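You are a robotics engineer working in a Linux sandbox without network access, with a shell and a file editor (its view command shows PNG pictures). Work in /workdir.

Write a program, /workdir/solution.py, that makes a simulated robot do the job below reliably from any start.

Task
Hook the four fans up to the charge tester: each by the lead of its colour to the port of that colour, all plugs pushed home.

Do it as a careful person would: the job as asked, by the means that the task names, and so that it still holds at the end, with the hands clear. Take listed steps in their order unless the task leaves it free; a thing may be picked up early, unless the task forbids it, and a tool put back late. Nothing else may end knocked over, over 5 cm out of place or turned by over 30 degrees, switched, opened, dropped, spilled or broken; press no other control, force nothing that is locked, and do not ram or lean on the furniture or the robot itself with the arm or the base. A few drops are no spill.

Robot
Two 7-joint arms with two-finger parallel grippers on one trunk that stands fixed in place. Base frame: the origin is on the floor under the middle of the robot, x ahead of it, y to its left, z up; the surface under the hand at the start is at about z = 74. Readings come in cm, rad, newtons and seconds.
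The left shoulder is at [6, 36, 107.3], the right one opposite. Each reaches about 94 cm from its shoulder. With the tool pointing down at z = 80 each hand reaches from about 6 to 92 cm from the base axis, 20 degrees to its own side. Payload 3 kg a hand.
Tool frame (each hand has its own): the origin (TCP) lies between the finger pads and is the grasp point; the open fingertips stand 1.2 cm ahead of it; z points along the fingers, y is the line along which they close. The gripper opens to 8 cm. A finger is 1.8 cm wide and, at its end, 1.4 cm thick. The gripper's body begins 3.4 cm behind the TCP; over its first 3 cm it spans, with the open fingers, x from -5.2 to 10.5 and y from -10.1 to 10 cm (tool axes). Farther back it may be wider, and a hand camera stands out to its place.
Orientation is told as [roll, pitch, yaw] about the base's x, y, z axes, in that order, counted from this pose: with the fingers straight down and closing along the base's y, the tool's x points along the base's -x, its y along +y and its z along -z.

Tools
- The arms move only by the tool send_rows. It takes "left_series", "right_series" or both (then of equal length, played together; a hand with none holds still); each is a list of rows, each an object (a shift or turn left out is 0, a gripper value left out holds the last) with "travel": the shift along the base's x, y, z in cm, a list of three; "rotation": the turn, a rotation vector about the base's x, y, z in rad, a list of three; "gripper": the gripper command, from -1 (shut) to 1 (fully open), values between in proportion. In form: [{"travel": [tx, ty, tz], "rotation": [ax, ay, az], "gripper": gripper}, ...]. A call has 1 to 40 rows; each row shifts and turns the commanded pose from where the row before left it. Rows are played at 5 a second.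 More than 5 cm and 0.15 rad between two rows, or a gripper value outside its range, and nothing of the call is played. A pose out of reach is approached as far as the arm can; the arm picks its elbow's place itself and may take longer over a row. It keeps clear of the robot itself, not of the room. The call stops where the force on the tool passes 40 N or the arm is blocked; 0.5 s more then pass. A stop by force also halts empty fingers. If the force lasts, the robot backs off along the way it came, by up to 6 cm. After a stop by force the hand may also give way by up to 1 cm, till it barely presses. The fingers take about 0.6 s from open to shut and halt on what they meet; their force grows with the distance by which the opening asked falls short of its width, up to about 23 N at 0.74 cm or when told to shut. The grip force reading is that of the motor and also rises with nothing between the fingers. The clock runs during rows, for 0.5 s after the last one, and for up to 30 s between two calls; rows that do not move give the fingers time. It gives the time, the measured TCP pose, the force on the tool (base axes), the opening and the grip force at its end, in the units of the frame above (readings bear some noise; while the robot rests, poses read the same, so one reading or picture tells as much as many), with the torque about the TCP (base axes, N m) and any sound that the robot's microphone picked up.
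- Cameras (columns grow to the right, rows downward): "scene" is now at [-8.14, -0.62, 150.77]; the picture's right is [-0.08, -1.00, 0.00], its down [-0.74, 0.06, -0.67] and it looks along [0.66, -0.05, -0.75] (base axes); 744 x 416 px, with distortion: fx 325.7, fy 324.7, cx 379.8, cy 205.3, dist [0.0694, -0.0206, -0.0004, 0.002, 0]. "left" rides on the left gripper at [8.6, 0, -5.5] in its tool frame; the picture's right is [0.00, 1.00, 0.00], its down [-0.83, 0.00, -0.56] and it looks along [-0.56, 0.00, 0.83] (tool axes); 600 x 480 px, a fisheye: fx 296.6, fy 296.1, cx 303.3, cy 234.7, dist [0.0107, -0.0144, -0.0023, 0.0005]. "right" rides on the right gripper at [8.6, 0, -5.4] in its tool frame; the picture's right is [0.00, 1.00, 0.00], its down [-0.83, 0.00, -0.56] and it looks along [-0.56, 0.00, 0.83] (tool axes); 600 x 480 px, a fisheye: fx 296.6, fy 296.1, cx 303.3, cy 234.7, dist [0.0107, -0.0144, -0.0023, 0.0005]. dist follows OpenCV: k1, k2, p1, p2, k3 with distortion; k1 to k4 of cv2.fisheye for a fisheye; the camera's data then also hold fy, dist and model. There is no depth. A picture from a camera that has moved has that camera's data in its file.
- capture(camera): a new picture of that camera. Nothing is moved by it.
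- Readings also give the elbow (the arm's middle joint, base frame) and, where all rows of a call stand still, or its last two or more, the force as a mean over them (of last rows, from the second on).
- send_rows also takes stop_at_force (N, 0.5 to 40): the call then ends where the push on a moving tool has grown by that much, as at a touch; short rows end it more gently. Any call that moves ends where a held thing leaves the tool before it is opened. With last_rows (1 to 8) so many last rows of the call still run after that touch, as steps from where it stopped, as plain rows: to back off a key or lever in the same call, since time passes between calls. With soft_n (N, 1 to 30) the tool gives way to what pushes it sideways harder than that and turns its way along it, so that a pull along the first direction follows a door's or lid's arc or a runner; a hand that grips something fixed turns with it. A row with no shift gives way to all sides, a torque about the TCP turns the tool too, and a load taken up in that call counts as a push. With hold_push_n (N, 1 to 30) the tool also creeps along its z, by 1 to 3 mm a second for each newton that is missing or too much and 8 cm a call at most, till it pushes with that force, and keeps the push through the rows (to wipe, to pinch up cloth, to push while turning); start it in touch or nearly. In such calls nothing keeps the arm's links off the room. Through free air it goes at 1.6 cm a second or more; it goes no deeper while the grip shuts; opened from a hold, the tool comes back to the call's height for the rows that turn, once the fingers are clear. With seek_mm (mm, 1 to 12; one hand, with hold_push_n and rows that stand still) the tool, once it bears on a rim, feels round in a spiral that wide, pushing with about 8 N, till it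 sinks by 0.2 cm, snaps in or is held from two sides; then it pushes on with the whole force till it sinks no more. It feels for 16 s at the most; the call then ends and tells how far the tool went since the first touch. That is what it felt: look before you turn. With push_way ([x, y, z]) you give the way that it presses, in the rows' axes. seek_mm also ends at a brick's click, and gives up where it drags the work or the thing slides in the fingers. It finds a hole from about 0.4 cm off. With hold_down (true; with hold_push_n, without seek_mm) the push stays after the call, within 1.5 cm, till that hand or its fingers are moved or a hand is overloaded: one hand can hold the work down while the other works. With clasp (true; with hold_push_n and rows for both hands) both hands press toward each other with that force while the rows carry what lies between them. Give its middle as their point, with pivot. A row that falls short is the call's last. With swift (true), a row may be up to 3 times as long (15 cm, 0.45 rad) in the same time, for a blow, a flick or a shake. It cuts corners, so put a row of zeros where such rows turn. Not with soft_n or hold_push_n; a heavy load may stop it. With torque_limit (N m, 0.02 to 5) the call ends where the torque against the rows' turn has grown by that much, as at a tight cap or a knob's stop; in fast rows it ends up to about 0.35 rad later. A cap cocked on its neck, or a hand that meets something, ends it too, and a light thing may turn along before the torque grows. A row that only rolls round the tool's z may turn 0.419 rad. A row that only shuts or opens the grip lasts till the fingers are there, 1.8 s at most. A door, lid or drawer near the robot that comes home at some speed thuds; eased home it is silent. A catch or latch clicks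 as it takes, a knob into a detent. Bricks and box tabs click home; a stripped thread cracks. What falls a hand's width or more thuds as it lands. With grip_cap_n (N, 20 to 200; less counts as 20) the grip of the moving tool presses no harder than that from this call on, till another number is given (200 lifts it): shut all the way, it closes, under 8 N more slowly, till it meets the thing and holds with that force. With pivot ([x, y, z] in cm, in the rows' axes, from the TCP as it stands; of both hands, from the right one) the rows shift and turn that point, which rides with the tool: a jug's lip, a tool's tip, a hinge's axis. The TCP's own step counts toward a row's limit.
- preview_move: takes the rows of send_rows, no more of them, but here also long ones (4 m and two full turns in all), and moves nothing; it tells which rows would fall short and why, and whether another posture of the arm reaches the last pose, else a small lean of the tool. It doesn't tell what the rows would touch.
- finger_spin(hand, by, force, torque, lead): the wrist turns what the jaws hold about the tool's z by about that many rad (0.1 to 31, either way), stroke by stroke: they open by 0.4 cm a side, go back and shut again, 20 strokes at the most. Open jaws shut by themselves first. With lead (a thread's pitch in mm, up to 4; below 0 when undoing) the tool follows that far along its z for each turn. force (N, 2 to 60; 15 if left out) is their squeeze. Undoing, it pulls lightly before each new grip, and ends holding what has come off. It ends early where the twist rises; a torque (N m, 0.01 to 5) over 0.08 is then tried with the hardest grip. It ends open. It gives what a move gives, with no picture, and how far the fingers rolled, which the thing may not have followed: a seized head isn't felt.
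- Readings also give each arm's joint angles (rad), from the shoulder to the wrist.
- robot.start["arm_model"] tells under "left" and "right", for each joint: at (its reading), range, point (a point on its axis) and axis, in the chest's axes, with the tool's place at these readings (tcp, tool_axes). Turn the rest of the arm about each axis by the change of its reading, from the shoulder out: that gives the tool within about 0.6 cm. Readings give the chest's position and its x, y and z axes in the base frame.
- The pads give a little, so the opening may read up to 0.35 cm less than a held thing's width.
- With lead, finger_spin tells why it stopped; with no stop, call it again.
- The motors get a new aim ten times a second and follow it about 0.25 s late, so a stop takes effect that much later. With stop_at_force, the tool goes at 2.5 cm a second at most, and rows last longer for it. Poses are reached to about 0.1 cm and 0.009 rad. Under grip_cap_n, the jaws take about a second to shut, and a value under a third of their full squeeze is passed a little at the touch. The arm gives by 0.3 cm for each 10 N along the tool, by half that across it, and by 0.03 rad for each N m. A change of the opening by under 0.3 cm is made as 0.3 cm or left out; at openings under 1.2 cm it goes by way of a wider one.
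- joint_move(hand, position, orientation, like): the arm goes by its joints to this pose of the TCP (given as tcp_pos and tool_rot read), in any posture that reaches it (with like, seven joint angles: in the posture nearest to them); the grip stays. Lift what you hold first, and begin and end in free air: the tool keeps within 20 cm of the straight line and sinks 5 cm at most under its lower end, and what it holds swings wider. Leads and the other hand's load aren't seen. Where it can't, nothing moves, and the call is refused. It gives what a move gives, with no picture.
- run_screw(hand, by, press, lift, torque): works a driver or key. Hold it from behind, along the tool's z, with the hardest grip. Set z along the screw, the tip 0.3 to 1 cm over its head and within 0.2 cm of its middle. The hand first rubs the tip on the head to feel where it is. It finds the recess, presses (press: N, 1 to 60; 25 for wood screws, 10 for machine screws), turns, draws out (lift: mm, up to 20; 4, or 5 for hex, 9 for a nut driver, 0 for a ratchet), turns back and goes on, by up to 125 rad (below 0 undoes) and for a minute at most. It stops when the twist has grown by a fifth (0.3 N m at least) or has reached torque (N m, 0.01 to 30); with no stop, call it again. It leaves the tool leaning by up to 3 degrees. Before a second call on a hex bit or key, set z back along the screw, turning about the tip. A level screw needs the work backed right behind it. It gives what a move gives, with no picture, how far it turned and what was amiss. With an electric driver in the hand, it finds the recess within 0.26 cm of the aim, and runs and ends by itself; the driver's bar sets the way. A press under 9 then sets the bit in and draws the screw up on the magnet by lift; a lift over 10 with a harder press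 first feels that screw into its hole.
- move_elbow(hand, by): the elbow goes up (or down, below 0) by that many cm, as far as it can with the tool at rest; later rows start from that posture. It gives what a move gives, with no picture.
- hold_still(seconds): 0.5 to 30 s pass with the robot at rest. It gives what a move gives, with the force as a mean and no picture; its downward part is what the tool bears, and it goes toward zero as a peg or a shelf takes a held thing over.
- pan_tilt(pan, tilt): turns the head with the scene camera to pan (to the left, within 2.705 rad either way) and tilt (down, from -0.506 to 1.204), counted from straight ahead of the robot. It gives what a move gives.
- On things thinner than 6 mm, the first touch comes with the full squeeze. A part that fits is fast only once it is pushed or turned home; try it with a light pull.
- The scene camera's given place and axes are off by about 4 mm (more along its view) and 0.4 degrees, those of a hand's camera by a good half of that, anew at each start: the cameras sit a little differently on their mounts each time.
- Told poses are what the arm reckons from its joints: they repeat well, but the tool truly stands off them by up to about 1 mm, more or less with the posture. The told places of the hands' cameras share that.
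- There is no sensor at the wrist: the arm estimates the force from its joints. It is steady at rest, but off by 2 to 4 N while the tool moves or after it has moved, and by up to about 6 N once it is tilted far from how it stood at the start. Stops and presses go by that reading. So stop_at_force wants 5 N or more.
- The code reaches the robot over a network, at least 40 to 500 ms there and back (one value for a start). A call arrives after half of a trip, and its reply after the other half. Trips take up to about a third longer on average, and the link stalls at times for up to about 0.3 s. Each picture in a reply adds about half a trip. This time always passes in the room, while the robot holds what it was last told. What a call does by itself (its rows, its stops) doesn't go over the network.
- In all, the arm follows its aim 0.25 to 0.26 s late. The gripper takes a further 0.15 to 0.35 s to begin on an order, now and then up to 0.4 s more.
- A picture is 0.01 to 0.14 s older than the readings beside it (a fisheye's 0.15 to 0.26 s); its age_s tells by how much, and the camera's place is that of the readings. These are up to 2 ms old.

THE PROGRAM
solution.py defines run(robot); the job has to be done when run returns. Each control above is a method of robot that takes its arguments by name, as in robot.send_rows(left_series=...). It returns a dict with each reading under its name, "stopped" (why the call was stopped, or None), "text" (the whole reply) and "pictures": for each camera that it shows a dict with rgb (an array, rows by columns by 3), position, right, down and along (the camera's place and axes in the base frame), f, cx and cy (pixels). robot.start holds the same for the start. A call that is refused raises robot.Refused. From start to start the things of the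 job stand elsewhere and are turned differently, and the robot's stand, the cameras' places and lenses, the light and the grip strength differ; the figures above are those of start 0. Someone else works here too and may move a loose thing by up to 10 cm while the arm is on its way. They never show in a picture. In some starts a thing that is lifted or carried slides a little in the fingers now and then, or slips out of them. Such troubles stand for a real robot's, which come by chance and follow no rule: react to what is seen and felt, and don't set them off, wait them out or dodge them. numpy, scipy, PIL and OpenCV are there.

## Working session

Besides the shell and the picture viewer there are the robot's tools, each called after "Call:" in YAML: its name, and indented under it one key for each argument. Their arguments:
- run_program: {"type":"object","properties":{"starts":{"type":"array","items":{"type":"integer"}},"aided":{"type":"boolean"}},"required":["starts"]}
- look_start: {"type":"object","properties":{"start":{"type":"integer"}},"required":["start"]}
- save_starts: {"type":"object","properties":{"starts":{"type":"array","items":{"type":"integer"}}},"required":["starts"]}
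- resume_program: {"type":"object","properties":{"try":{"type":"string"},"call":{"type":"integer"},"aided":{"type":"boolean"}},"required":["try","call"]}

Start 0 reads:
time: 0.0
left_tcp_pos: [68.22, 13.63, 111.11]
left_tool_rot: [0.0, -0.002, 0.0]
left_wrist_force: [0.0, 0.0, 0.0]
left_torque: [0.0, 0.0, 0.0]
left_opening: 8.0
left_grasp_force: 0.1
left_joint angles: [0.243, 0.333, 0.122, 1.518, -0.042, 1.292, 0.37]
left_elbow: [23.29, 30.71, 134.49]
right_tcp_pos: [48.35, -23.59, 108.27]
right_tool_rot: [0.0, 0.0, 0.0]
right_wrist_force: [0.0, 0.0, 0.0]
right_torque: [0.0, 0.0, 0.0]
right_opening: 8.0
right_grasp_force: 0.0
right_joint angles: [0.129, -0.333, 0.147, 2.391, 0.054, 1.079, 0.241]
right_elbow: [3.3, -35.1, 139.8]
chest position: [-0.0, -0.01, 107.31]
chest axes: [[1.0, -0.0002, 0.0], [0.0002, 1.0, 0.0], [0.0, 0.0, 1.0]]
head pan, tilt: [-0.075, 0.843]
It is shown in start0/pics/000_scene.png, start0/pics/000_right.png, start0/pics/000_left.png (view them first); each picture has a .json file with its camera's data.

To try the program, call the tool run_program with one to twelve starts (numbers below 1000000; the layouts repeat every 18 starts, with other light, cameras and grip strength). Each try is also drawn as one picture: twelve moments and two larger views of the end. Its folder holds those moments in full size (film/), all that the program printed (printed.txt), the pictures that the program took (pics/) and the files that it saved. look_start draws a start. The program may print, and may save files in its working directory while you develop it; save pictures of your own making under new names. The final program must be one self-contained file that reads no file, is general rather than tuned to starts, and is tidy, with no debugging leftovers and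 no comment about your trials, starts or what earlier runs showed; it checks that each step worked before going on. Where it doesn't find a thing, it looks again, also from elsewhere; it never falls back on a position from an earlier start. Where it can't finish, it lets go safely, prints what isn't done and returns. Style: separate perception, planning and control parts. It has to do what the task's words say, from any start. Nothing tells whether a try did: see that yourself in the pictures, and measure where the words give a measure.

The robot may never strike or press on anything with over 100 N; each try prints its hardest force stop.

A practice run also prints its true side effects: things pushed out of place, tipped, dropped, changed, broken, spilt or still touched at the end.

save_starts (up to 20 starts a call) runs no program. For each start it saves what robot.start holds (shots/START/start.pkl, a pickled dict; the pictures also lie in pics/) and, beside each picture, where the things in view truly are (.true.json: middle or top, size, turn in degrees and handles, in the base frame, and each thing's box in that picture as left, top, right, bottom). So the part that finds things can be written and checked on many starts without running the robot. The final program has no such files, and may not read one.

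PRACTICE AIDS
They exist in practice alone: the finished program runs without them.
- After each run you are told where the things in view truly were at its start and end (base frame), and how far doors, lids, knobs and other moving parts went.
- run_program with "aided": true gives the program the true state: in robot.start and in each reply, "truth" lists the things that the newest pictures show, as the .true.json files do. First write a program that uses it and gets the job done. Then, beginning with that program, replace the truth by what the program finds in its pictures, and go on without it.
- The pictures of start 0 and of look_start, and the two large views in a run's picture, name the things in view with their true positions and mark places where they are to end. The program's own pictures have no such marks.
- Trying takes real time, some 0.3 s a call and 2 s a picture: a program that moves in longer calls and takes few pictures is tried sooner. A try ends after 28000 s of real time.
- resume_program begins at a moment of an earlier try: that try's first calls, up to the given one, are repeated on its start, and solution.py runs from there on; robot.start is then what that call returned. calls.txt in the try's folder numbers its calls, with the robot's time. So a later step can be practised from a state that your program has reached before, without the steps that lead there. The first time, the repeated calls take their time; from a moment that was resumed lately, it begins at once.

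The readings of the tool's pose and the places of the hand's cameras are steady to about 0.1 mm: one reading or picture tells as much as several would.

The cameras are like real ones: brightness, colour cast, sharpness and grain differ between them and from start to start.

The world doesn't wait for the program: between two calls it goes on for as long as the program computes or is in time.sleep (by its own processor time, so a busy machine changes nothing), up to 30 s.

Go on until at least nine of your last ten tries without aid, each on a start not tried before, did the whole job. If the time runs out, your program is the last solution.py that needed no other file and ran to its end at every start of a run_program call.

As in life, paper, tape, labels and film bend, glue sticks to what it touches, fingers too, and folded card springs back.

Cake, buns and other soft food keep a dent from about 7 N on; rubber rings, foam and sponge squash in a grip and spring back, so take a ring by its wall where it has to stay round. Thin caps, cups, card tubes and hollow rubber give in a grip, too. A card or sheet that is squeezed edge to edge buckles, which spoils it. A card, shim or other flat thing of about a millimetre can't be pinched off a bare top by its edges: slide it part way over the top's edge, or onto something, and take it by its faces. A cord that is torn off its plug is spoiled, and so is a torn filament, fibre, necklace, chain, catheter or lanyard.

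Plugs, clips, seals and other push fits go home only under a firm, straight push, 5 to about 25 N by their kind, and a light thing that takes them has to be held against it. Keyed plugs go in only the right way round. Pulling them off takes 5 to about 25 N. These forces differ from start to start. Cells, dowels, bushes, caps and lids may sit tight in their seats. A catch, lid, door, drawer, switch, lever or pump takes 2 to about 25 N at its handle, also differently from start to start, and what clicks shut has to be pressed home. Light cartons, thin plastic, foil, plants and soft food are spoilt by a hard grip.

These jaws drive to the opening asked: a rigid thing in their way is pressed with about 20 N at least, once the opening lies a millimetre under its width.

```bash
cd /workdir; ls -laR . | head -50; cat start0/pics/*.json; nproc; free -g; python3 -V
```

```text
.:
total 16
drwxr-xr-x  4 agent agent 4096 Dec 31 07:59 .
drwxr-xr-x 22 root  root  4096 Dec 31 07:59 ..
drwxr-xr-x  2 agent agent 4096 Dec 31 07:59 pics
drwxr-xr-x  3 agent agent 4096 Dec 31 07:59 start0

./pics:
total 8
drwxr-xr-x 2 agent agent 4096 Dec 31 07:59 .
drwxr-xr-x 4 agent agent 4096 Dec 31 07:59 ..

./start0:
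total 12
drwxr-xr-x 3 agent agent 4096 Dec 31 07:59 .
drwxr-xr-x 4 agent agent 4096 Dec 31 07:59 ..
drwxr-xr-x 2 agent agent 4096 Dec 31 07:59 pics

./start0/pics:
total 1256
drwxr-xr-x 2 agent agent   4096 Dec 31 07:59 .
drwxr-xr-x 3 agent agent   4096 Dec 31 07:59 ..
-rw-r--r-- 1 agent agent    267 Jan  1  1970 000_left.json
-rw-r--r-- 1 agent agent 351015 Jan  1  1970 000_left.png
-rw-r--r-- 1 agent agent    272 Jan  1  1970 000_right.json
-rw-r--r-- 1 agent agent 443957 Jan  1  1970 000_right.png
-rw-r--r-- 1 agent agent    274 Jan  1  1970 000_scene.json
-rw-r--r-- 1 agent agent 465373 Jan  1  1970 000_scene.png
{"position": [59.65, 13.66, 116.58], "right": [0.0006, 1.0, -0.0007], "down": [0.827, -0.0, 0.5623], "along": [0.5623, -0.0009, -0.827], "f": 296.6, "cx": 303.3, "cy": 234.7, "fy": 296.1, "dist": [0.0107, -0.0144, -0.0023, 0.0005], "model": "fisheye", "age_s": 0.234}{"position": [39.75, -23.54, 113.79], "right": [-0.001, 1.0, -0.0009], "down": [0.8274, 0.0013, 0.5616], "along": [0.5616, -0.0002, -0.8274], "f": 296.6, "cx": 303.3, "cy": 234.7, "fy": 296.1, "dist": [0.0107, -0.0144, -0.0023, 0.0005], "model": "fisheye", "age_s": 0.193}{"position": [-8.14, -0.62, 150.77], "right": [-0.0756, -0.9971, 0.0], "down": [-0.7441, 0.0564, -0.6657], "along": [0.6638, -0.0503, -0.7462], "f": 325.7, "cx": 379.8, "cy": 205.3, "fy": 324.7, "dist": [0.0694, -0.0206, -0.0004, 0.002, 0], "model": "radial", "age_s": 0.05}2
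               total        used        free      shared  buff/cache   available
Mem:               3           0           3           0           0           3
Swap:              0           0           0
Python 3.13.15
```

View /workdir/start0/pics/000_scene.png

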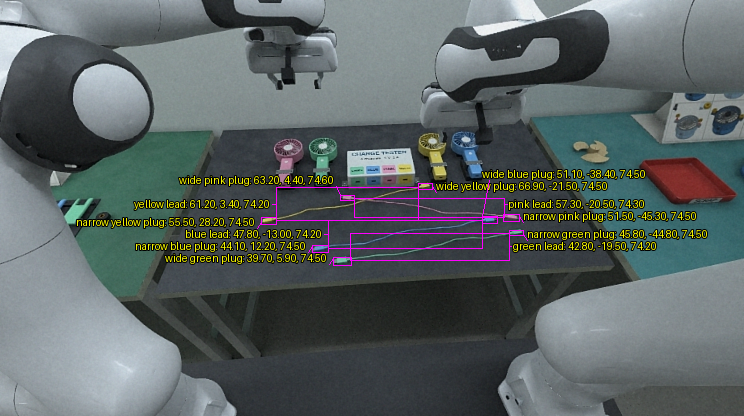

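View /workdir/start0/pics/000_right.png

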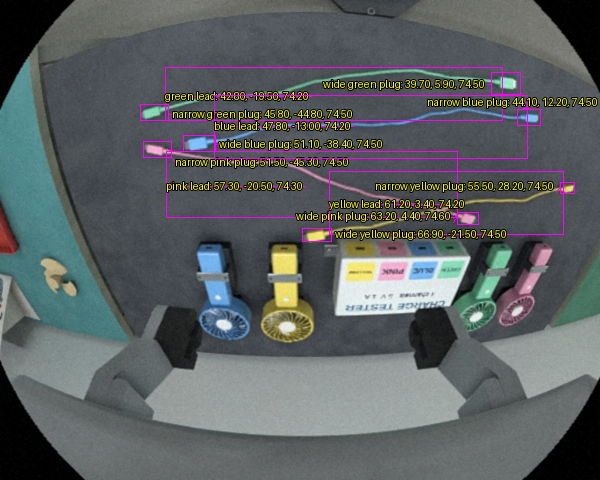

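View /workdir/start0/pics/000_left.png

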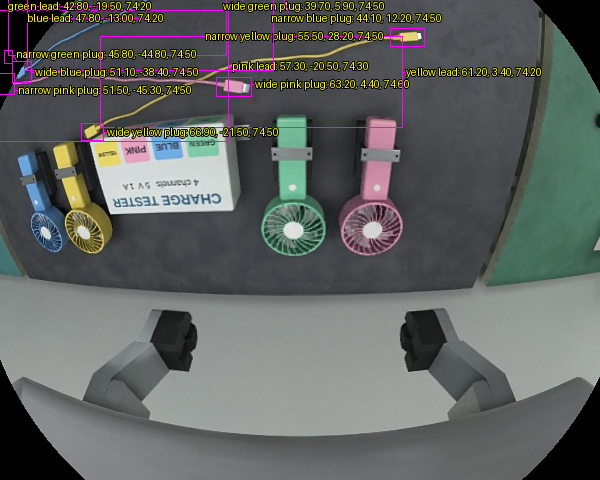

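Call:
save_starts:
  starts: [0,1,2,3,4,5,6,7,8,9,10,11,12,13,14,15,16,17]

```text
shots/0: start.pkl, pics/000_scene.true.json, pics/000_right.true.json, pics/000_left.true.json
shots/1: start.pkl, pics/000_scene.true.json, pics/000_right.true.json, pics/000_left.true.json
shots/2: start.pkl, pics/000_scene.true.json, pics/000_right.true.json, pics/000_left.true.json
shots/3: start.pkl, pics/000_scene.true.json, pics/000_right.true.json, pics/000_left.true.json
shots/4: start.pkl, pics/000_scene.true.json, pics/000_right.true.json, pics/000_left.true.json
shots/5: start.pkl, pics/000_scene.true.json, pics/000_right.true.json, pics/000_left.true.json
shots/6: start.pkl, pics/000_scene.true.json, pics/000_right.true.json, pics/000_left.true.json
shots/7: start.pkl, pics/000_scene.true.json, pics/000_right.true.json, pics/000_left.true.json
shots/8: start.pkl, pics/000_scene.true.json, pics/000_right.true.json, pics/000_left.true.json
shots/9: start.pkl, pics/000_scene.true.json, pics/000_right.true.json, pics/000_left.true.json
shots/10: start.pkl, pics/000_scene.true.json, pics/000_right.true.json, pics/000_left.true.json
shots/11: start.pkl, pics/000_scene.true.json, pics/000_right.true.json, pics/000_left.true.json
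shots/12: start.pkl, pics/000_scene.true.json, pics/000_right.true.json, pics/000_left.true.json
shots/13: start.pkl, pics/000_scene.true.json, pics/000_right.true.json, pics/000_left.true.json
shots/14: start.pkl, pics/000_scene.true.json, pics/000_right.true.json, pics/000_left.true.json
shots/15: start.pkl, pics/000_scene.true.json, pics/000_right.true.json, pics/000_left.true.json
shots/16: start.pkl, pics/000_scene.true.json, pics/000_right.true.json, pics/000_left.true.json
shots/17: start.pkl, pics/000_scene.true.json, pics/000_right.true.json, pics/000_left.true.json
```

```bash
cd /workdir; ls; ls shots/0 shots/0/pics; cat shots/0/pics/*scene.true.json; pip list 2>/dev/null
```

```text
pics
shots
start0
shots/0:
pics
start.pkl

shots/0/pics:
000_left.json
000_left.png
000_left.true.json
000_right.json
000_right.png
000_right.true.json
000_scene.json
000_scene.png
000_scene.true.json
{"time_s": 0.0, "things": [{"name": "pink lead", "centre": [57.3, -20.5, 74.3], "corners": [[62.7, 2.3, 74.6], [62.7, 2.3, 74.6], [52.1, -43.4, 74.5], [52.1, -43.4, 74.5]], "top_z": 74.6, "box": [354, 198, 504, 217]}, {"name": "wide pink plug", "centre": [63.2, 4.4, 74.6], "size": [1.7, 1.0, 4.6], "yaw": -14.0, "tilt": 88, "foot_top_z": [74.0, 75.1], "box": [340, 195, 354, 200]}, {"name": "narrow pink plug", "centre": [51.5, -45.3, 74.5], "size": [1.3, 1.0, 4.4], "yaw": 164.0, "tilt": 90, "foot_top_z": [74.0, 75.0], "box": [503, 214, 519, 221]}, {"name": "green lead", "centre": [42.8, -19.5, 74.2], "corners": [[45.6, -42.8, 74.5], [39.9, 3.8, 74.5], [39.9, 3.8, 74.5], [45.6, -42.8, 74.5]], "top_z": 74.5, "box": [350, 233, 509, 260]}, {"name": "wide green plug", "centre": [39.7, 5.9, 74.5], "size": [1.7, 1.0, 4.6], "yaw": 7.0, "tilt": 90, "foot_top_z": [74.0, 75.0], "box": [333, 257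, 351, 265]}, {"name": "narrow green plug", "centre": [45.8, -44.8, 74.5], "size": [1.3, 1.0, 4.4], "yaw": -173.0, "tilt": 90, "foot_top_z": [74.0, 75.0], "box": [509, 230, 523, 235]}, {"name": "yellow lead", "centre": [61.2, 3.4, 74.2], "corners": [[66.4, -19.5, 74.5], [55.9, 26.3, 74.5], [55.9, 26.3, 74.5], [66.4, -19.5, 74.5]], "top_z": 74.5, "box": [276, 187, 418, 220]}, {"name": "wide yellow plug", "centre": [66.9, -21.5, 74.5], "size": [1.7, 1.0, 4.6], "yaw": -167.0, "tilt": 90, "foot_top_z": [74.0, 75.0], "box": [418, 183, 432, 189]}, {"name": "narrow yellow plug", "centre": [55.5, 28.2, 74.5], "size": [1.3, 1.0, 4.4], "yaw": 13.0, "tilt": 90, "foot_top_z": [74.0, 75.0], "box": [261, 217, 276, 224]}, {"name": "blue lead", "centre": [47.8, -13.0, 74.2], "corners": [[51.0, -36.3, 74.5], [44.4, 10.2, 74.5], [44.4, 10.2, 74.5], [51.0, -36.3, 74.5]], "top_z": 74.5, "box": [328, 220, 482, 248]}, {"name": "wide blue plug", "centre": [51.1, -38.4, 74.5], "size": [1.7, 1.0, 4.6], "yaw": -175.0, "tilt": 90, "foot_top_z": [74.0, 75.0], "box": [482, 216, 497, 223]}, {"name": "narrow blue plug", "centre": [44.1, 12.2, 74.5], "size": [1.3, 1.0, 4.4], "yaw": 8.0, "tilt": 90, "foot_top_z": [74.0, 75.0], "box": [312, 245, 328, 252]}]}
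```

```bash
cd /workdir; python3 -c "
import pickle, numpy as np, cv2, scipy
print(cv2.__version__, scipy.__version__, np.__version__)
d=pickle.load(open('shots/0/start.pkl','rb'))
for k,v in d.items():
    if k=='pictures':
        for c,p in v.items(): print(c,{a:(b if a!='rgb' else b.shape) for a,b in p.items()})
    else: print(k,':',v)
"
python3 -c "
import cv2,numpy as np
for g in range(3):
    ims=[cv2.imread(f'/workdir/shots/{i}/pics/000_scene.png') for i in range(6*g,6*g+6)]
    ims=[cv2.resize(i,(744,416)) for i in ims]
    cv2.imwrite(f'/workdir/pics/m{g}.png',np.vstack([np.hstack(ims[2*r:2*r+2]) for r in range(3)]))
"
```

```text
4.12.0 1.16.1 2.3.5
stopped : None
text : time: 0.0
left_tcp_pos: [68.22, 13.63, 111.11]
left_tool_rot: [0.0, -0.002, 0.0]
left_wrist_force: [0.0, 0.0, 0.0]
left_torque: [0.0, 0.0, 0.0]
left_opening: 8.0
left_grasp_force: 0.1
left_joint angles: [0.243, 0.333, 0.122, 1.518, -0.042, 1.292, 0.37]
left_elbow: [23.29, 30.71, 134.49]
right_tcp_pos: [48.35, -23.59, 108.27]
right_tool_rot: [0.0, 0.0, 0.0]
right_wrist_force: [0.0, 0.0, 0.0]
right_torque: [0.0, 0.0, 0.0]
right_opening: 8.0
right_grasp_force: 0.0
right_joint angles: [0.129, -0.333, 0.147, 2.391, 0.054, 1.079, 0.241]
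right_elbow: [3.3, -35.1, 139.8]
chest position: [-0.0, -0.01, 107.31]
chest axes: [[1.0, -0.0002, 0.0], [0.0002, 1.0, 0.0], [0.0, 0.0, 1.0]]
head pan, tilt: [-0.075, 0.843]
time : 0.0
left_tcp_pos : [68.22, 13.63, 111.11]
left_tool_rot : [0.0, -0.002, 0.0]
left_wrist_force : [0.0, 0.0, 0.0]
left_torque : [0.0, 0.0, 0.0]
left_opening : 8.0
left_grasp_force : 0.1
left_joint angles : [0.243, 0.333, 0.122, 1.518, -0.042, 1.292, 0.37]
left_elbow : [23.29, 30.71, 134.49]
right_tcp_pos : [48.35, -23.59, 108.27]
right_tool_rot : [0.0, 0.0, 0.0]
right_wrist_force : [0.0, 0.0, 0.0]
right_torque : [0.0, 0.0, 0.0]
right_opening : 8.0
right_grasp_force : 0.0
right_joint angles : [0.129, -0.333, 0.147, 2.391, 0.054, 1.079, 0.241]
right_elbow : [3.3, -35.1, 139.8]
chest position : [-0.0, -0.01, 107.31]
chest axes : [[1.0, -0.0002, 0.0], [0.0002, 1.0, 0.0], [0.0, 0.0, 1.0]]
head pan, tilt : [-0.075, 0.843]
scene {'position': array([ -8.14,  -0.62, 150.77]), 'right': array([-0.0756, -0.9971,  0.    ]), 'down': array([-0.7441,  0.0564, -0.6657]), 'along': array([ 0.6638, -0.0503, -0.7462]), 'f': 325.7, 'cx': 379.8, 'cy': 205.3, 'fy': 324.7, 'dist': array([ 0.0694, -0.0206, -0.0004,  0.002 ,  0.    ]), 'model': 'radial', 'age_s': 0.05, 'rgb': (416, 744, 3)}
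right {'position': array([ 39.75, -23.54, 113.79]), 'right': array([-1.e-03,  1.e+00, -9.e-04]), 'down': array([0.8274, 0.0013, 0.5616]), 'along': array([ 5.616e-01, -2.000e-04, -8.274e-01]), 'f': 296.6, 'cx': 303.3, 'cy': 234.7, 'fy': 296.1, 'dist': array([ 0.0107, -0.0144, -0.0023,  0.0005]), 'model': 'fisheye', 'age_s': 0.193, 'rgb': (480, 600, 3)}
left {'position': array([ 59.65,  13.66, 116.58]), 'right': array([ 6.e-04,  1.e+00, -7.e-04]), 'down': array([ 0.827 , -0.    ,  0.5623]), 'along': array([ 0.5623, -0.0009, -0.827 ]), 'f': 296.6, 'cx': 303.3, 'cy': 234.7, 'fy': 296.1, 'dist': array([ 0.0107, -0.0144, -0.0023,  0.0005]), 'model': 'fisheye', 'age_s': 0.234, 'rgb': (480, 600, 3)}
arm_model : {'left': {'at': [0.24225, 0.33423, 0.12287, 1.51826, -0.04206, 1.29085, 0.36966], 'range': [[-2.86234, 2.86234], [-1.72788, 1.72788], [-2.86234, 2.86234], [0.10472, 3.03687], [-2.86234, 2.86234], [-0.57596, 3.12414], [-3.64774, 2.07694]], 'point': [[6.0, 36.0, 0.0], [6.0, 36.0, 0.0], [16.06, 33.51, 29.85], [23.33, 30.68, 27.17], [59.99, 16.83, 24.51], [59.99, 16.83, 24.51], [68.2, 13.64, 13.82]], 'axis': [[0.0, 0.0, -1.0], [0.2399, 0.9708, 0.0], [-0.3184, 0.0787, -0.9447], [0.3505, 0.9357, -0.0402], [-0.8963, 0.3476, 0.2755], [0.3617, 0.9323, 0.0003], [-0.0009, 0.0001, 1.0]], 'slides': [False, False, False, False, False, False, False], 'tcp': [68.21, 13.64, 3.82], 'tool_axes': [[-1.0, 0.0005, -0.0009], [0.0005, 1.0, -0.0001], [0.0009, -0.0001, -1.0]]}, 'right': {'at': [0.12863, -0.33266, 0.14643, 2.39197, 0.05358, 1.07931, 0.24086], 'range': [[-2.86234, 2.86234], [-1.72788, 1.72788], [-2.86234, 2.86234], [0.10472, 3.03687], [-2.86234, 2.86234], [-0.57596, 3.12414], [-3.64774, 2.07694]], 'point': [[6.0, -36.0, 0.0], [6.0, -36.0, 0.0], [-4.23, -37.32, 29.87], [3.26, -35.14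, 32.53], [39.81, -25.68, 21.68], [39.81, -25.68, 21.68], [48.35, -23.57, 10.99]], 'axis': [[0.0, 0.0, 1.0], [-0.1283, 0.9917, 0.0], [-0.3238, -0.0419, 0.9452], [-0.2637, 0.9634, -0.0476], [0.8562, 0.211, -0.4717], [-0.2395, 0.9709, -0.0004], [0.0003, -0.0004, -1.0]], 'slides': [False, False, False, False, False, False, False], 'tcp': [48.36, -23.58, 0.99], 'tool_axes': [[-1.0, -0.0009, -0.0003], [-0.0009, 1.0, -0.0004], [0.0003, -0.0004, -1.0]]}}
```

View /workdir/pics/m0.png

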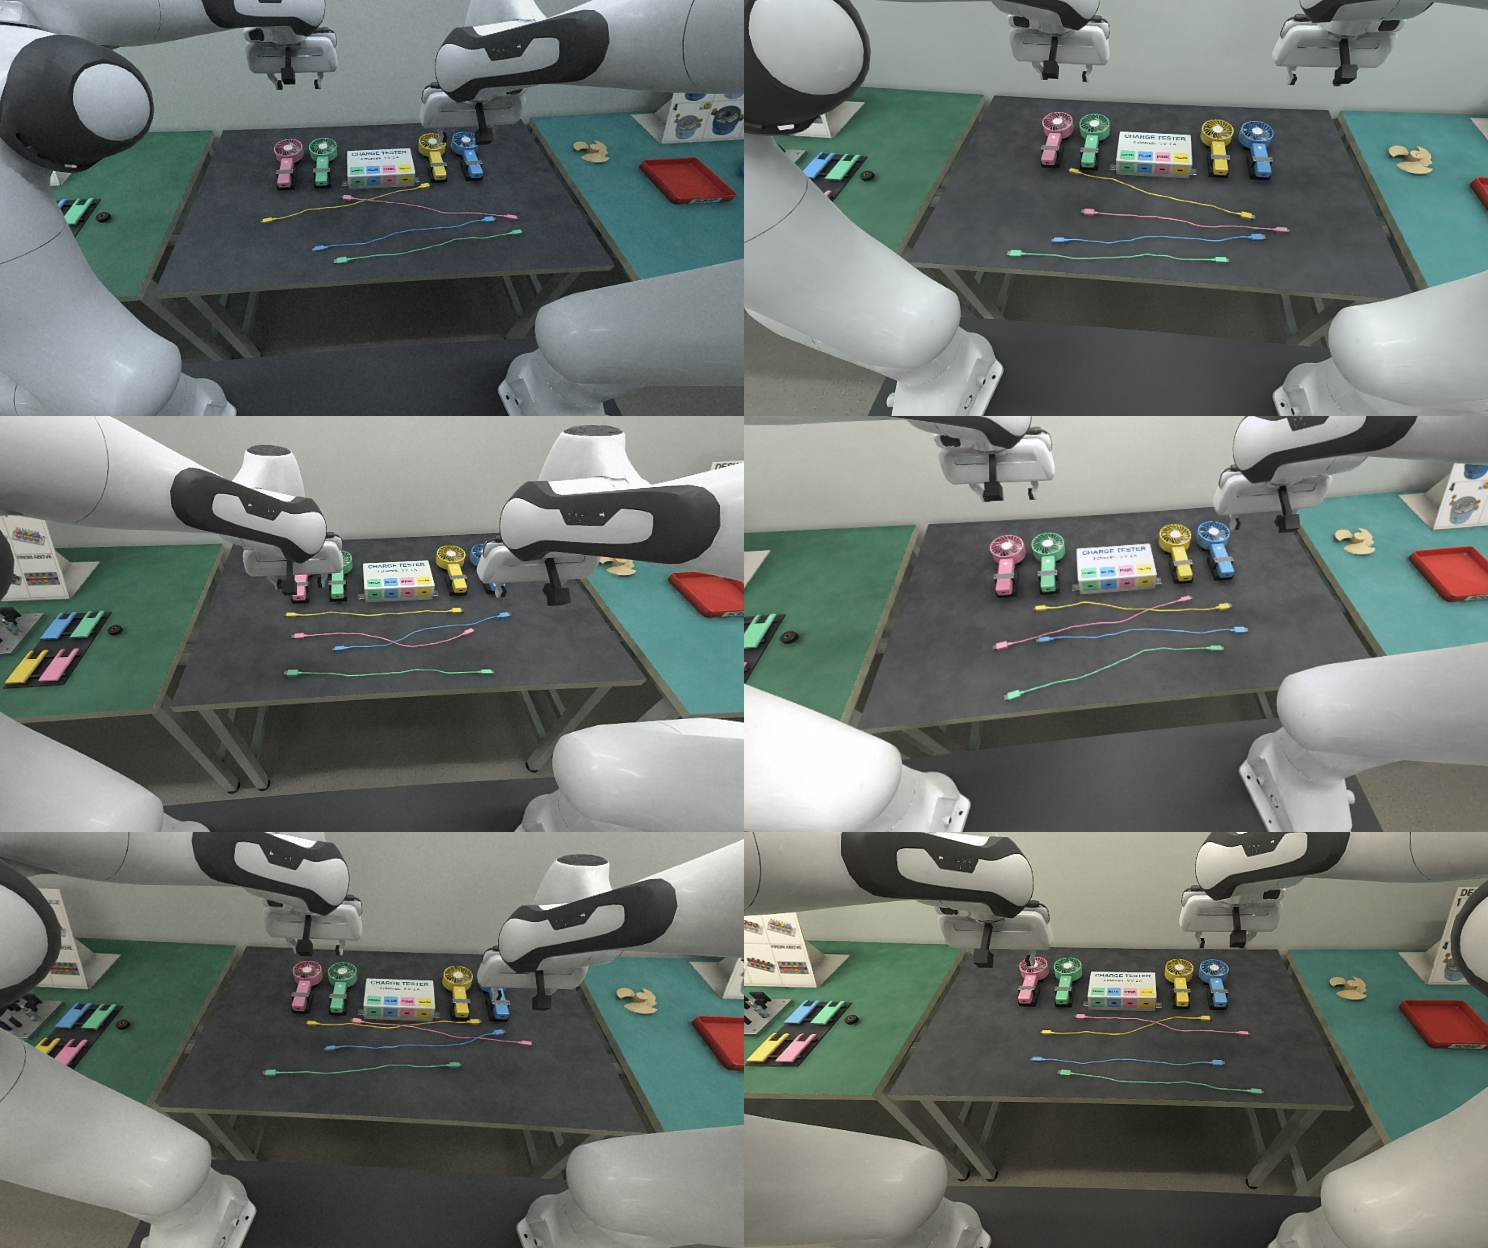

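View /workdir/pics/m1.png

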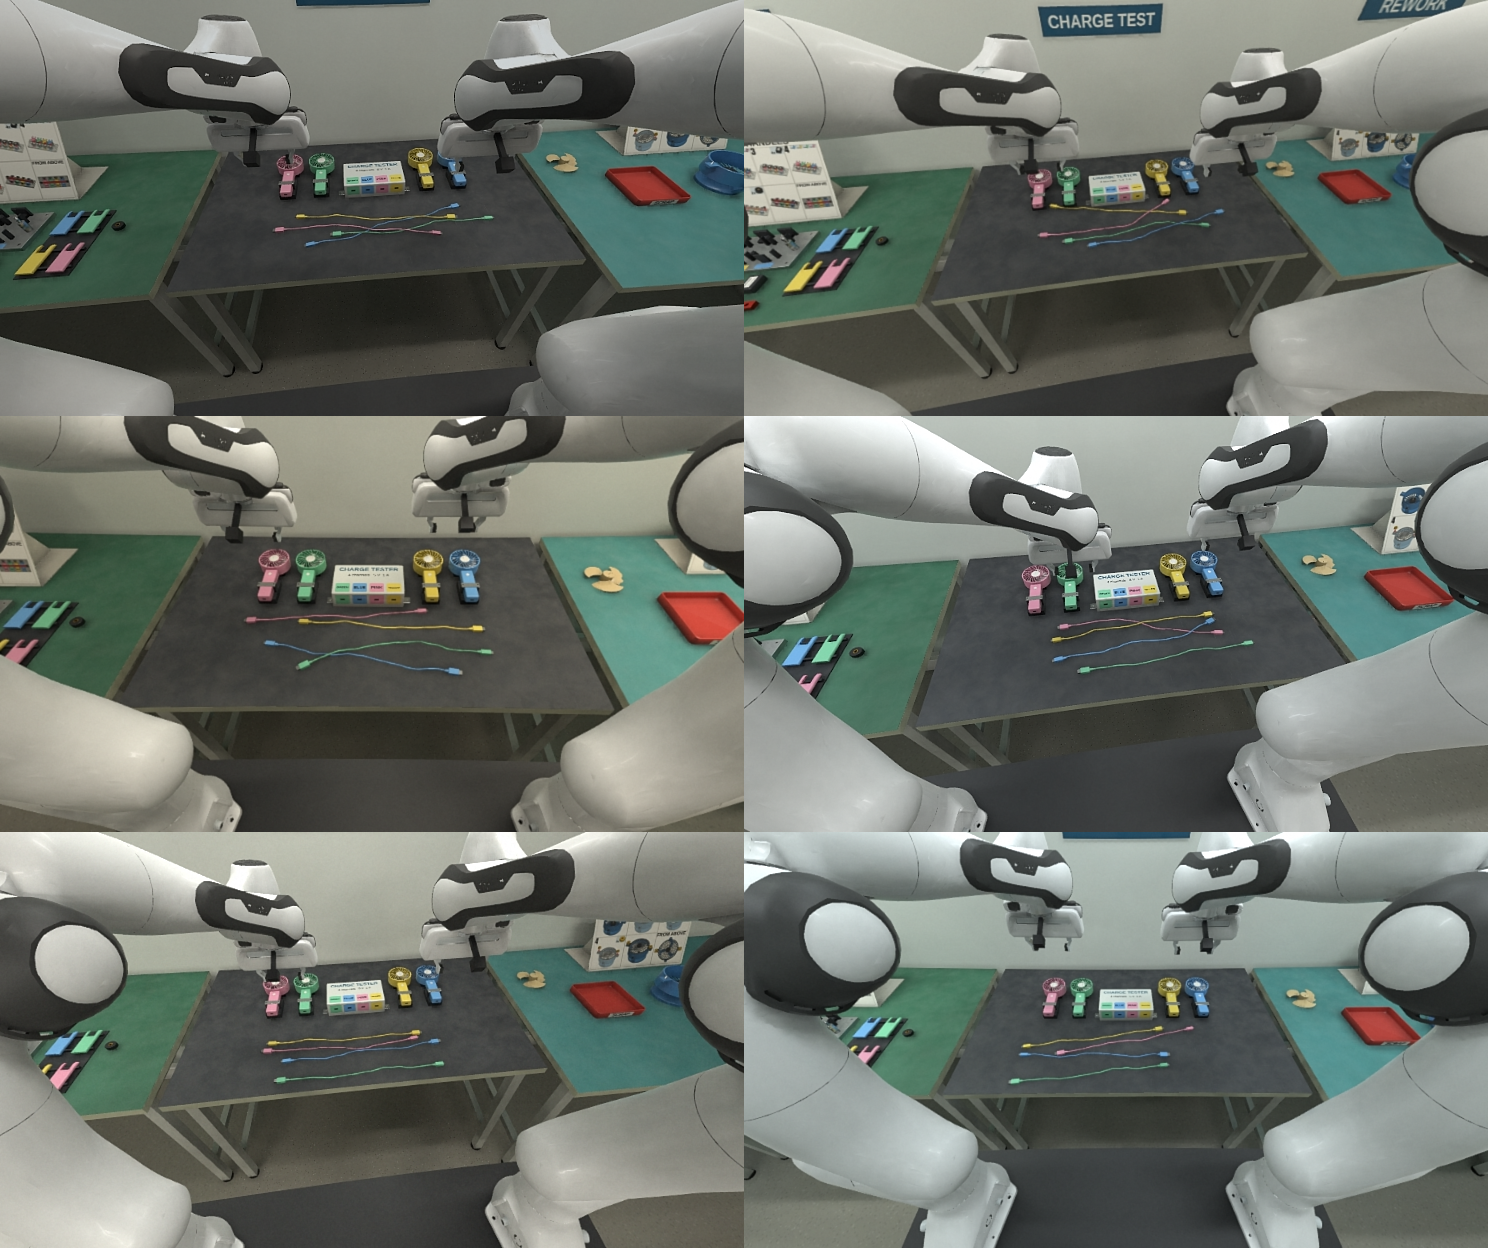

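View /workdir/pics/m2.png

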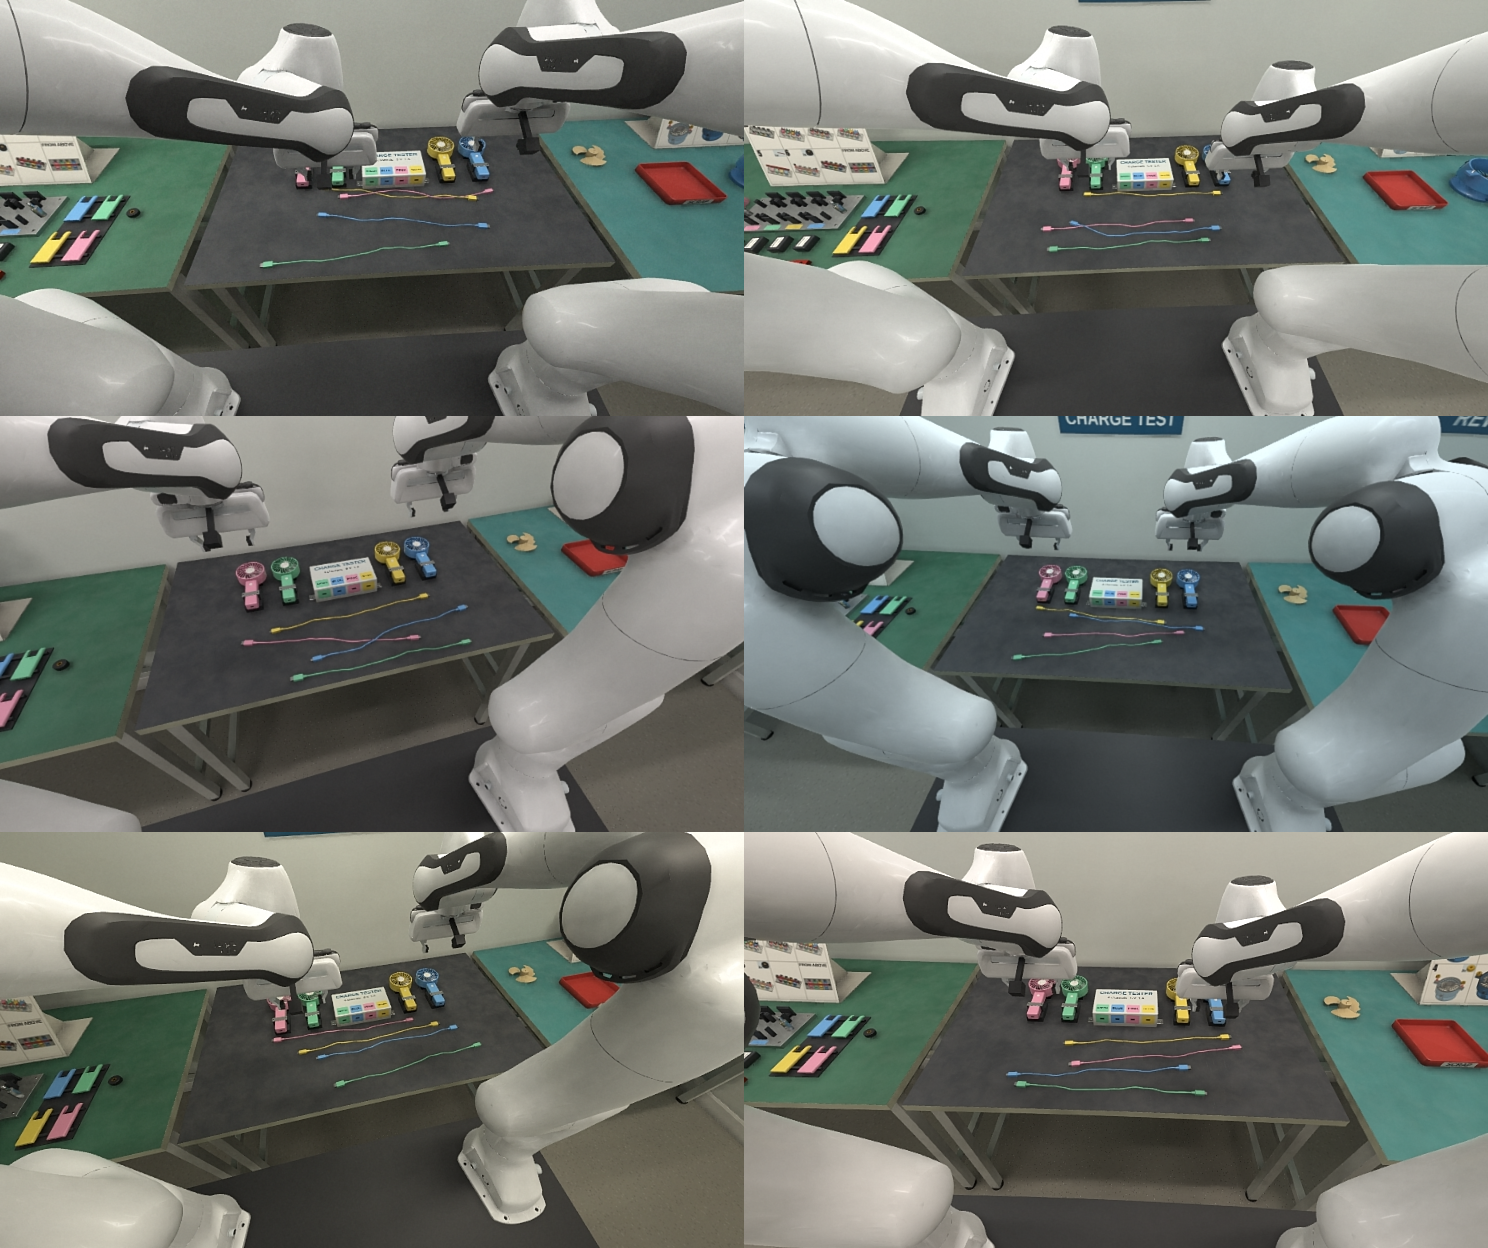

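```bash
cd /workdir; python3 -c "
import json,pickle
for i in range(18):
    T={}
    for c in ['scene','left','right']:
        for t in json.load(open(f'shots/{i}/pics/000_{c}.true.json'))['things']: T[t['name']]=t
    d=pickle.load(open(f'shots/{i}/start.pkl','rb'))
    print(i,d['left_tcp_pos'],d['right_tcp_pos'],d['chest position'],d['pictures']['left']['f'],d['pictures']['left']['rgb'].shape,d['pictures']['scene']['rgb'].shape,[n for n in T if 'plug' not in n and 'lead' not in n])
    print('    ',' | '.join(f\"{n.split()[0][0]}{n.split()[1][0]} {t['centre'][0]:.0f},{t['centre'][1]:.0f},{t['centre'][2]} {t['yaw']:.0f} {t['tilt']}\" for n,t in T.items() if 'plug' in n))
"
```

```text
0 [68.22, 13.63, 111.11] [48.35, -23.59, 108.27] [-0.0, -0.01, 107.31] 296.6 (480, 600, 3) (416, 744, 3) []
     wp 63,4,74.6 -14 88 | np 52,-45,74.5 164 90 | wg 40,6,74.5 7 90 | ng 46,-45,74.5 -173 90 | wy 67,-22,74.5 -167 90 | ny 56,28,74.5 13 90 | wb 51,-38,74.5 -175 90 | nb 44,12,74.5 8 90
1 [60.46, 19.73, 107.62] [60.57, -33.74, 108.71] [0.01, 0.0, 107.29] 296.6 (480, 600, 3) (416, 744, 3) []
     wp 47,15,74.5 -2 90 | np 46,-36,74.5 178 90 | wg 33,32,74.5 3 90 | ng 35,-20,74.5 -177 90 | wy 50,-28,74.5 166 90 | ny 62,22,74.5 -15 90 | wb 43,-30,74.5 -174 90 | nb 38,21,74.5 6 90
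2 [52.44, 13.51, 100.46] [40.77, -32.06, 105.71] [0.01, -0.0, 107.3] 296.6 (480, 600, 3) (416, 744, 3) []
     wp 59,19,74.5 3 90 | np 57,-31,74.5 -157 90 | wg 46,19,74.5 -4 90 | ng 43,-32,74.5 176 90 | wy 66,-29,74.5 178 90 | ny 68,22,74.5 -2 90 | wb 63,-43,74.5 -170 90 | nb 54,7,74.5 5 90
3 [56.87, 15.22, 107.59] [46.59, -34.85, 104.53] [-0.0, 0.02, 107.3] 296.6 (480, 600, 3) (416, 744, 3) []
     wp 42,24,74.5 11 90 | np 52,-26,74.5 -169 90 | wg 28,20,74.5 14 90 | ng 35,-30,74.5 173 90 | wy 48,-36,74.5 -176 90 | ny 53,15,74.5 0 90 | wb 40,-37,74.5 175 90 | nb 42,14,74.5 3 90
4 [53.31, 17.47, 106.56] [46.91, -27.87, 100.37] [0.02, 0.01, 107.29] 296.6 (480, 600, 3) (416, 744, 3) []
     wp 61,11,74.5 -7 90 | np 55,-40,74.5 174 90 | wg 40,33,74.5 6 90 | ng 46,-18,74.5 -174 90 | wy 63,-26,74.5 -176 90 | ny 59,25,74.5 0 90 | wb 58,-32,74.6 -162 88 | nb 50,18,74.5 13 90
5 [49.84, 26.07, 109.45] [59.28, -20.05, 108.23] [-0.01, -0.01, 107.3] 296.6 (480, 600, 3) (416, 744, 3) []
     wp 69,16,74.5 -1 90 | np 63,-34,74.5 173 90 | wg 46,18,74.5 -5 90 | ng 42,-33,74.5 175 90 | wy 69,-24,74.5 177 90 | ny 62,26,74.5 -1 90 | wb 51,-25,74.5 -180 90 | nb 51,26,74.5 0 90
6 [54.21, 19.43, 108.78] [46.67, -28.34, 109.49] [-0.01, -0.01, 107.3] 296.6 (480, 600, 3) (416, 744, 3) []
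     wp 64,25,74.5 2 90 | np 57,-25,74.5 167 90 | wg 60,7,74.5 0 88 | ng 62,-44,74.5 179 90 | wy 64,-32,74.5 176 90 | ny 69,19,74.5 -5 90 | wb 69,-34,74.5 -169 90 | nb 56,15,74.5 11 90
7 [53.31, 10.4, 110.97] [49.82, -37.22, 107.67] [-0.01, -0.01, 107.3] 296.6 (480, 600, 3) (416, 744, 3) []
     wp 64,17,74.5 -3 90 | np 76,-31,74.5 -148 88 | wg 60,8,74.5 3 90 | ng 61,-42,74.5 163 90 | wy 68,-36,74.5 168 90 | ny 80,14,74.5 -18 90 | wb 66,-50,74.5 -172 90 | nb 57,-0,74.5 6 90
8 [56.0, 27.82, 104.62] [58.74, -17.65, 105.47] [0.01, 0.01, 107.28] 296.6 (480, 600, 3) (416, 744, 3) []
     wp 56,38,74.5 5 90 | np 60,-13,74.5 -176 90 | wg 40,20,74.5 30 88 | ng 45,-30,74.5 175 90 | wy 53,-29,74.5 177 90 | ny 56,22,74.5 -3 90 | wb 39,-20,74.5 170 90 | nb 48,30,74.5 -9 90
9 [54.45, 3.86, 100.17] [52.18, -34.69, 105.52] [-0.01, -0.0, 107.31] 296.6 (480, 600, 3) (416, 744, 3) []
     wp 57,10,74.5 5 90 | np 48,-39,74.5 170 90 | wg 39,4,74.5 3 90 | ng 42,-47,74.5 -177 90 | wy 56,-38,74.5 -178 90 | ny 52,12,74.5 5 90 | wb 52,-38,74.5 -157 88 | nb 44,12,74.5 9 90
10 [63.99, 17.93, 102.65] [51.76, -27.6, 110.22] [0.0, 0.0, 107.29] 296.6 (480, 600, 3) (416, 744, 3) []
     wp 62,30,74.5 -3 90 | np 62,-21,74.5 -173 90 | wg 49,24,74.5 0 90 | ng 49,-27,74.5 -180 90 | wy 64,-23,74.5 180 90 | ny 65,28,74.5 -1 90 | wb 59,-28,74.5 -177 90 | nb 56,23,74.5 3 90
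11 [62.35, 20.46, 110.37] [60.04, -21.12, 110.57] [-0.0, 0.01, 107.29] 296.6 (480, 600, 3) (416, 744, 3) []
     wp 50,22,74.5 14 90 | np 62,-27,74.5 -167 90 | wg 38,36,74.5 7 90 | ng 44,-15,74.5 -173 90 | wy 62,-15,74.5 -170 90 | ny 54,35,74.5 10 90 | wb 49,-16,74.5 180 90 | nb 50,35,74.5 0 90
12 [40.63, 5.9, 106.02] [42.92, -30.82, 110.48] [-0.0, 0.03, 107.3] 296.6 (480, 600, 3) (416, 744, 3) []
     wp 64,6,74.5 4 90 | np 63,-45,74.5 -166 90 | wg 38,27,74.5 4 90 | ng 42,-24,74.5 -176 90 | wy 60,-38,74.6 170 88 | ny 68,12,74.5 -10 90 | wb 48,-38,74.5 172 90 | nb 56,12,74.5 -8 90
13 [40.6, 6.17, 107.51] [42.72, -34.43, 100.56] [-0.03, -0.0, 107.32] 296.6 (480, 600, 3) (416, 744, 3) []
     wp 45,24,74.5 1 90 | np 46,-27,74.5 179 90 | wg 37,21,74.5 2 90 | ng 38,-30,74.5 -178 90 | wy 60,-40,74.5 178 90 | ny 61,11,74.5 -2 90 | wb 43,-35,74.5 180 90 | nb 47,15,74.7 -22 90
14 [58.12, 14.88, 110.53] [60.2, -33.76, 110.59] [0.01, -0.01, 107.29] 296.6 (480, 600, 3) (416, 744, 3) []
     wp 60,21,74.5 -13 90 | np 48,-28,74.5 170 90 | wg 43,8,74.5 -1 90 | ng 42,-43,74.5 179 90 | wy 65,-38,74.5 -177 90 | ny 62,13,74.5 3 90 | wb 56,-48,74.5 -173 90 | nb 48,2,74.5 5 90
15 [59.96, 29.55, 108.2] [65.57, -15.4, 105.62] [-0.0, -0.01, 107.34] 296.6 (480, 600, 3) (416, 744, 3) []
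     wp 51,33,74.5 5 90 | np 55,-18,74.5 -175 90 | wg 40,41,74.5 11 90 | ng 50,-9,74.5 -169 90 | wy 60,-11,74.5 174 90 | ny 65,40,74.5 -6 90 | wb 58,-26,74.5 175 90 | nb 62,25,74.5 -5 90
16 [40.65, 5.75, 108.6] [56.68, -35.78, 107.65] [-0.02, 0.0, 107.31] 296.6 (480, 600, 3) (416, 744, 3) []
     wp 61,21,74.5 -2 90 | np 59,-30,74.5 178 90 | wg 37,1,74.5 5 90 | ng 41,-50,74.5 -175 90 | wy 55,-39,74.5 -178 90 | ny 53,12,74.5 2 90 | wb 51,-45,74.5 -177 90 | nb 49,6,74.5 3 90
17 [50.71, 22.82, 106.57] [51.08, -19.38, 101.92] [0.01, -0.01, 107.3] 296.6 (480, 600, 3) (416, 744, 3) []
     wp 55,18,74.5 10 90 | np 64,-33,74.5 -170 90 | wg 46,32,74.5 -1 90 | ng 45,-19,74.5 179 90 | wy 68,-30,74.5 -175 90 | ny 63,21,74.5 5 90 | wb 54,-15,74.5 -175 90 | nb 50,36,74.5 5 90
```

```bash
mkdir -p /workdir/dev; cd /workdir; cat > dev/base.py <<'EOF'
import math
import numpy as np
import cv2
from scipy.spatial.transform import Rotation as Rot

DOWN = np.diag([-1.0, 1.0, -1.0])


def unit(v):
    v = np.asarray(v, float)
    return v / np.linalg.norm(v, axis=-1, keepdims=True)


def tool_axes(yaw=0.0, pitch=0.0, roll=0.0):
    return Rot.from_euler("xyz", [roll, pitch, yaw]).as_matrix() @ DOWN


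class View:
    def __init__(self, pic):
        self.rgb = pic.get("rgb")
        self.pos = np.array(pic["position"], float)
        u, _, vt = np.linalg.svd(np.array([pic["right"], pic["down"], pic["along"]], float).T)
        self.R = u @ vt
        self.f = np.array([pic["f"], pic.get("fy", pic["f"])], float)
        self.c = np.array([pic["cx"], pic["cy"]], float)
        self.dist = np.array(pic.get("dist", np.zeros(5)), float)
        self.fisheye = pic.get("model") == "fisheye"

    def project(self, pts):
        p = (np.asarray(pts, float) - self.pos) @ self.R
        k = self.dist
        if self.fisheye:
            r = np.maximum(np.hypot(p[..., 0], p[..., 1]), 1e-9)
            t = np.arctan2(r, p[..., 2])
            t2 = t * t
            xy = p[..., :2] * (t * (1 + t2 * (k[0] + t2 * (k[1] + t2 * (k[2] + t2 * k[3])))) / r)[..., None]
        else:
            z = np.maximum(p[..., 2], 1e-6)
            x, y = p[..., 0] / z, p[..., 1] / z
            r2 = np.minimum(x * x + y * y, 3.0)
            g = 1 + r2 * (k[0] + r2 * (k[1] + r2 * k[4]))
            xy = np.stack([x * g + 2 * k[2] * x * y + k[3] * (r2 + 2 * x * x),
                           y * g + k[2] * (r2 + 2 * y * y) + 2 * k[3] * x * y], -1)
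        return xy * self.f + self.c

    def rays(self, px):
        px = np.asarray(px, float)
        xy = (px - self.c) / self.f
        k = self.dist
        if self.fisheye:
            rd = np.maximum(np.linalg.norm(xy, axis=-1), 1e-9)
            t = rd.copy()
            for _ in range(12):
                t2 = t * t
                t = rd / (1 + t2 * (k[0] + t2 * (k[1] + t2 * (k[2] + t2 * k[3]))))
            d = np.concatenate([xy * (np.sin(t) / rd)[..., None], np.cos(t)[..., None]], -1)
        else:
            q = cv2.undistortPoints(xy.reshape(-1, 1, 2), np.eye(3), k).reshape(xy.shape)
            d = unit(np.concatenate([q, np.ones(q.shape[:-1] + (1,))], -1))
        return d @ self.R.T

    def on_level(self, px, z):
        d = self.rays(px)
        return self.pos + d * ((z - self.pos[2]) / d[..., 2])[..., None]
EOF
cat > dev/mot.py <<'EOF'

class Arms:
    def __init__(self, robot):
        self.robot = robot
        self.last = robot.start
    def pos(self, h): return np.array(self.last[h + "_tcp_pos"], float)
    def rot(self, h): return Rot.from_euler("xyz", self.last[h + "_tool_rot"]).as_matrix() @ DOWN
    def rows(self, h, p, R, grip=None, step=4.0, turn=0.14, still=0):
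        d = np.asarray(p, float) - self.pos(h)
        w = Rot.from_matrix(R @ self.rot(h).T).as_rotvec() if R is not None else np.zeros(3)
        n = max(1, math.ceil(np.linalg.norm(d) / step), math.ceil(np.linalg.norm(w) / turn))
        rows = [{"travel": (d / n).tolist(), "rotation": (w / n).tolist()} for _ in range(n)]
        if grip is not None: rows[0]["gripper"] = grip
        return rows + [{} for _ in range(still)]
    def go(self, h, p, R=None, grip=None, step=4.0, still=0, **kw):
        self.last = self.robot.send_rows(**{h + "_series": self.rows(h, p, R, grip, step, still=still)}, **kw)
        self.tell(h)
        return self.last
    def send(self, h, rows, **kw):
        self.last = self.robot.send_rows(**{h + "_series": rows}, **kw)
        self.tell(h)
        return self.last
    def tell(self, h):
        r = self.last
        print(r["time"], h, r[h + "_tcp_pos"], r[h + "_tool_rot"], "F", r[h + "_wrist_force"], "T", r[h + "_torque"], r[h + "_opening"], r[h + "_grasp_force"], r["stopped"], list(r.get("pictures", {})))
    def look(self, h, target, dist, yaw, elev):
        """camera looks at target from dist, heading yaw, elev below level"""
        R = tool_axes(yaw, elev - 0.974)
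        d = np.array([math.cos(yaw) * math.cos(elev), math.sin(yaw) * math.cos(elev), -math.sin(elev)])
        cam = np.asarray(target) - dist * d
        self.go(h, cam - R @ [8.6, 0, -5.5], R)
        return self.robot.capture(camera=h)
EOF
cat > dev/util.py <<'EOF'
import sys, json, glob, os, pickle
sys.path.insert(0,'/workdir/dev')
from base import *
def load(path):
    path=path.replace('.png','').replace('.json','')
    d=json.load(open(path+'.json')); d['rgb']=cv2.imread(path+'.png')[:,:,::-1].copy(); return d
def save(name,rgb): cv2.imwrite('/workdir/pics/'+name+'.png',np.ascontiguousarray(np.clip(rgb,0,255).astype(np.uint8)[:,:,::-1]))
def montage(ims,cols):
    h=max(i.shape[0] for i in ims); w=max(i.shape[1] for i in ims)
    rows=(len(ims)+cols-1)//cols
    M=np.zeros((rows*h,cols*w,3),np.uint8)
    for k,i in enumerate(ims):
        if i.ndim==2: i=np.dstack([i]*3)
        M[k//cols*h:k//cols*h+i.shape[0],k%cols*w:k%cols*w+i.shape[1]]=np.clip(i,0,255)
    return M
def tri(vs,pxs):
    A=np.zeros((3,3));b=np.zeros(3)
    for v,p in zip(vs,pxs):
        d=v.rays(p);M=np.eye(3)-np.outer(d,d);A+=M;b+=M@v.pos
    X=np.linalg.solve(A,b)
    return X,[np.round(v.project(X)-p,1) for v,p in zip(vs,pxs)]
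np.set_printoptions(precision=3,suppress=True,linewidth=200)
EOF
cd dev; python3 -c "
from util import *
s=View(load('../shots/0/pics/000_scene'));r=View(load('../shots/0/pics/000_right'))
for n,a,b in [('g',(359,183),(451,251)),('y',(407,181),(360,247)),('fy',(441,176),(285,244)),('fb',(477,175),(209,244)),('fg',(321,182),(497,246)),('fp',(283,183),(540,245))]:
    print(n,tri([s,r],[a,b]))
"

```

```text
g (array([66.606,  0.438, 78.411]), [array([-0.3, -0.9]), array([-0.5, -1.7])])
y (array([ 66.16 , -14.97 ,  78.192]), [array([0., 0.]), array([0. , 0.1])])
fy (array([ 64.249, -25.638,  80.812]), [array([1.6, 1.3]), array([3.2, 3.3])])
fb (array([ 62.515, -35.877,  82.617]), [array([1.2, 0.1]), array([2.5, 0.5])])
fg (array([68.207, 12.374, 76.767]), [array([0.8, 2.2]), array([1.2, 3.9])])
fp (array([68.077, 24.289, 77.117]), [array([0.8, 2.7]), array([1.2, 4.1])])
```

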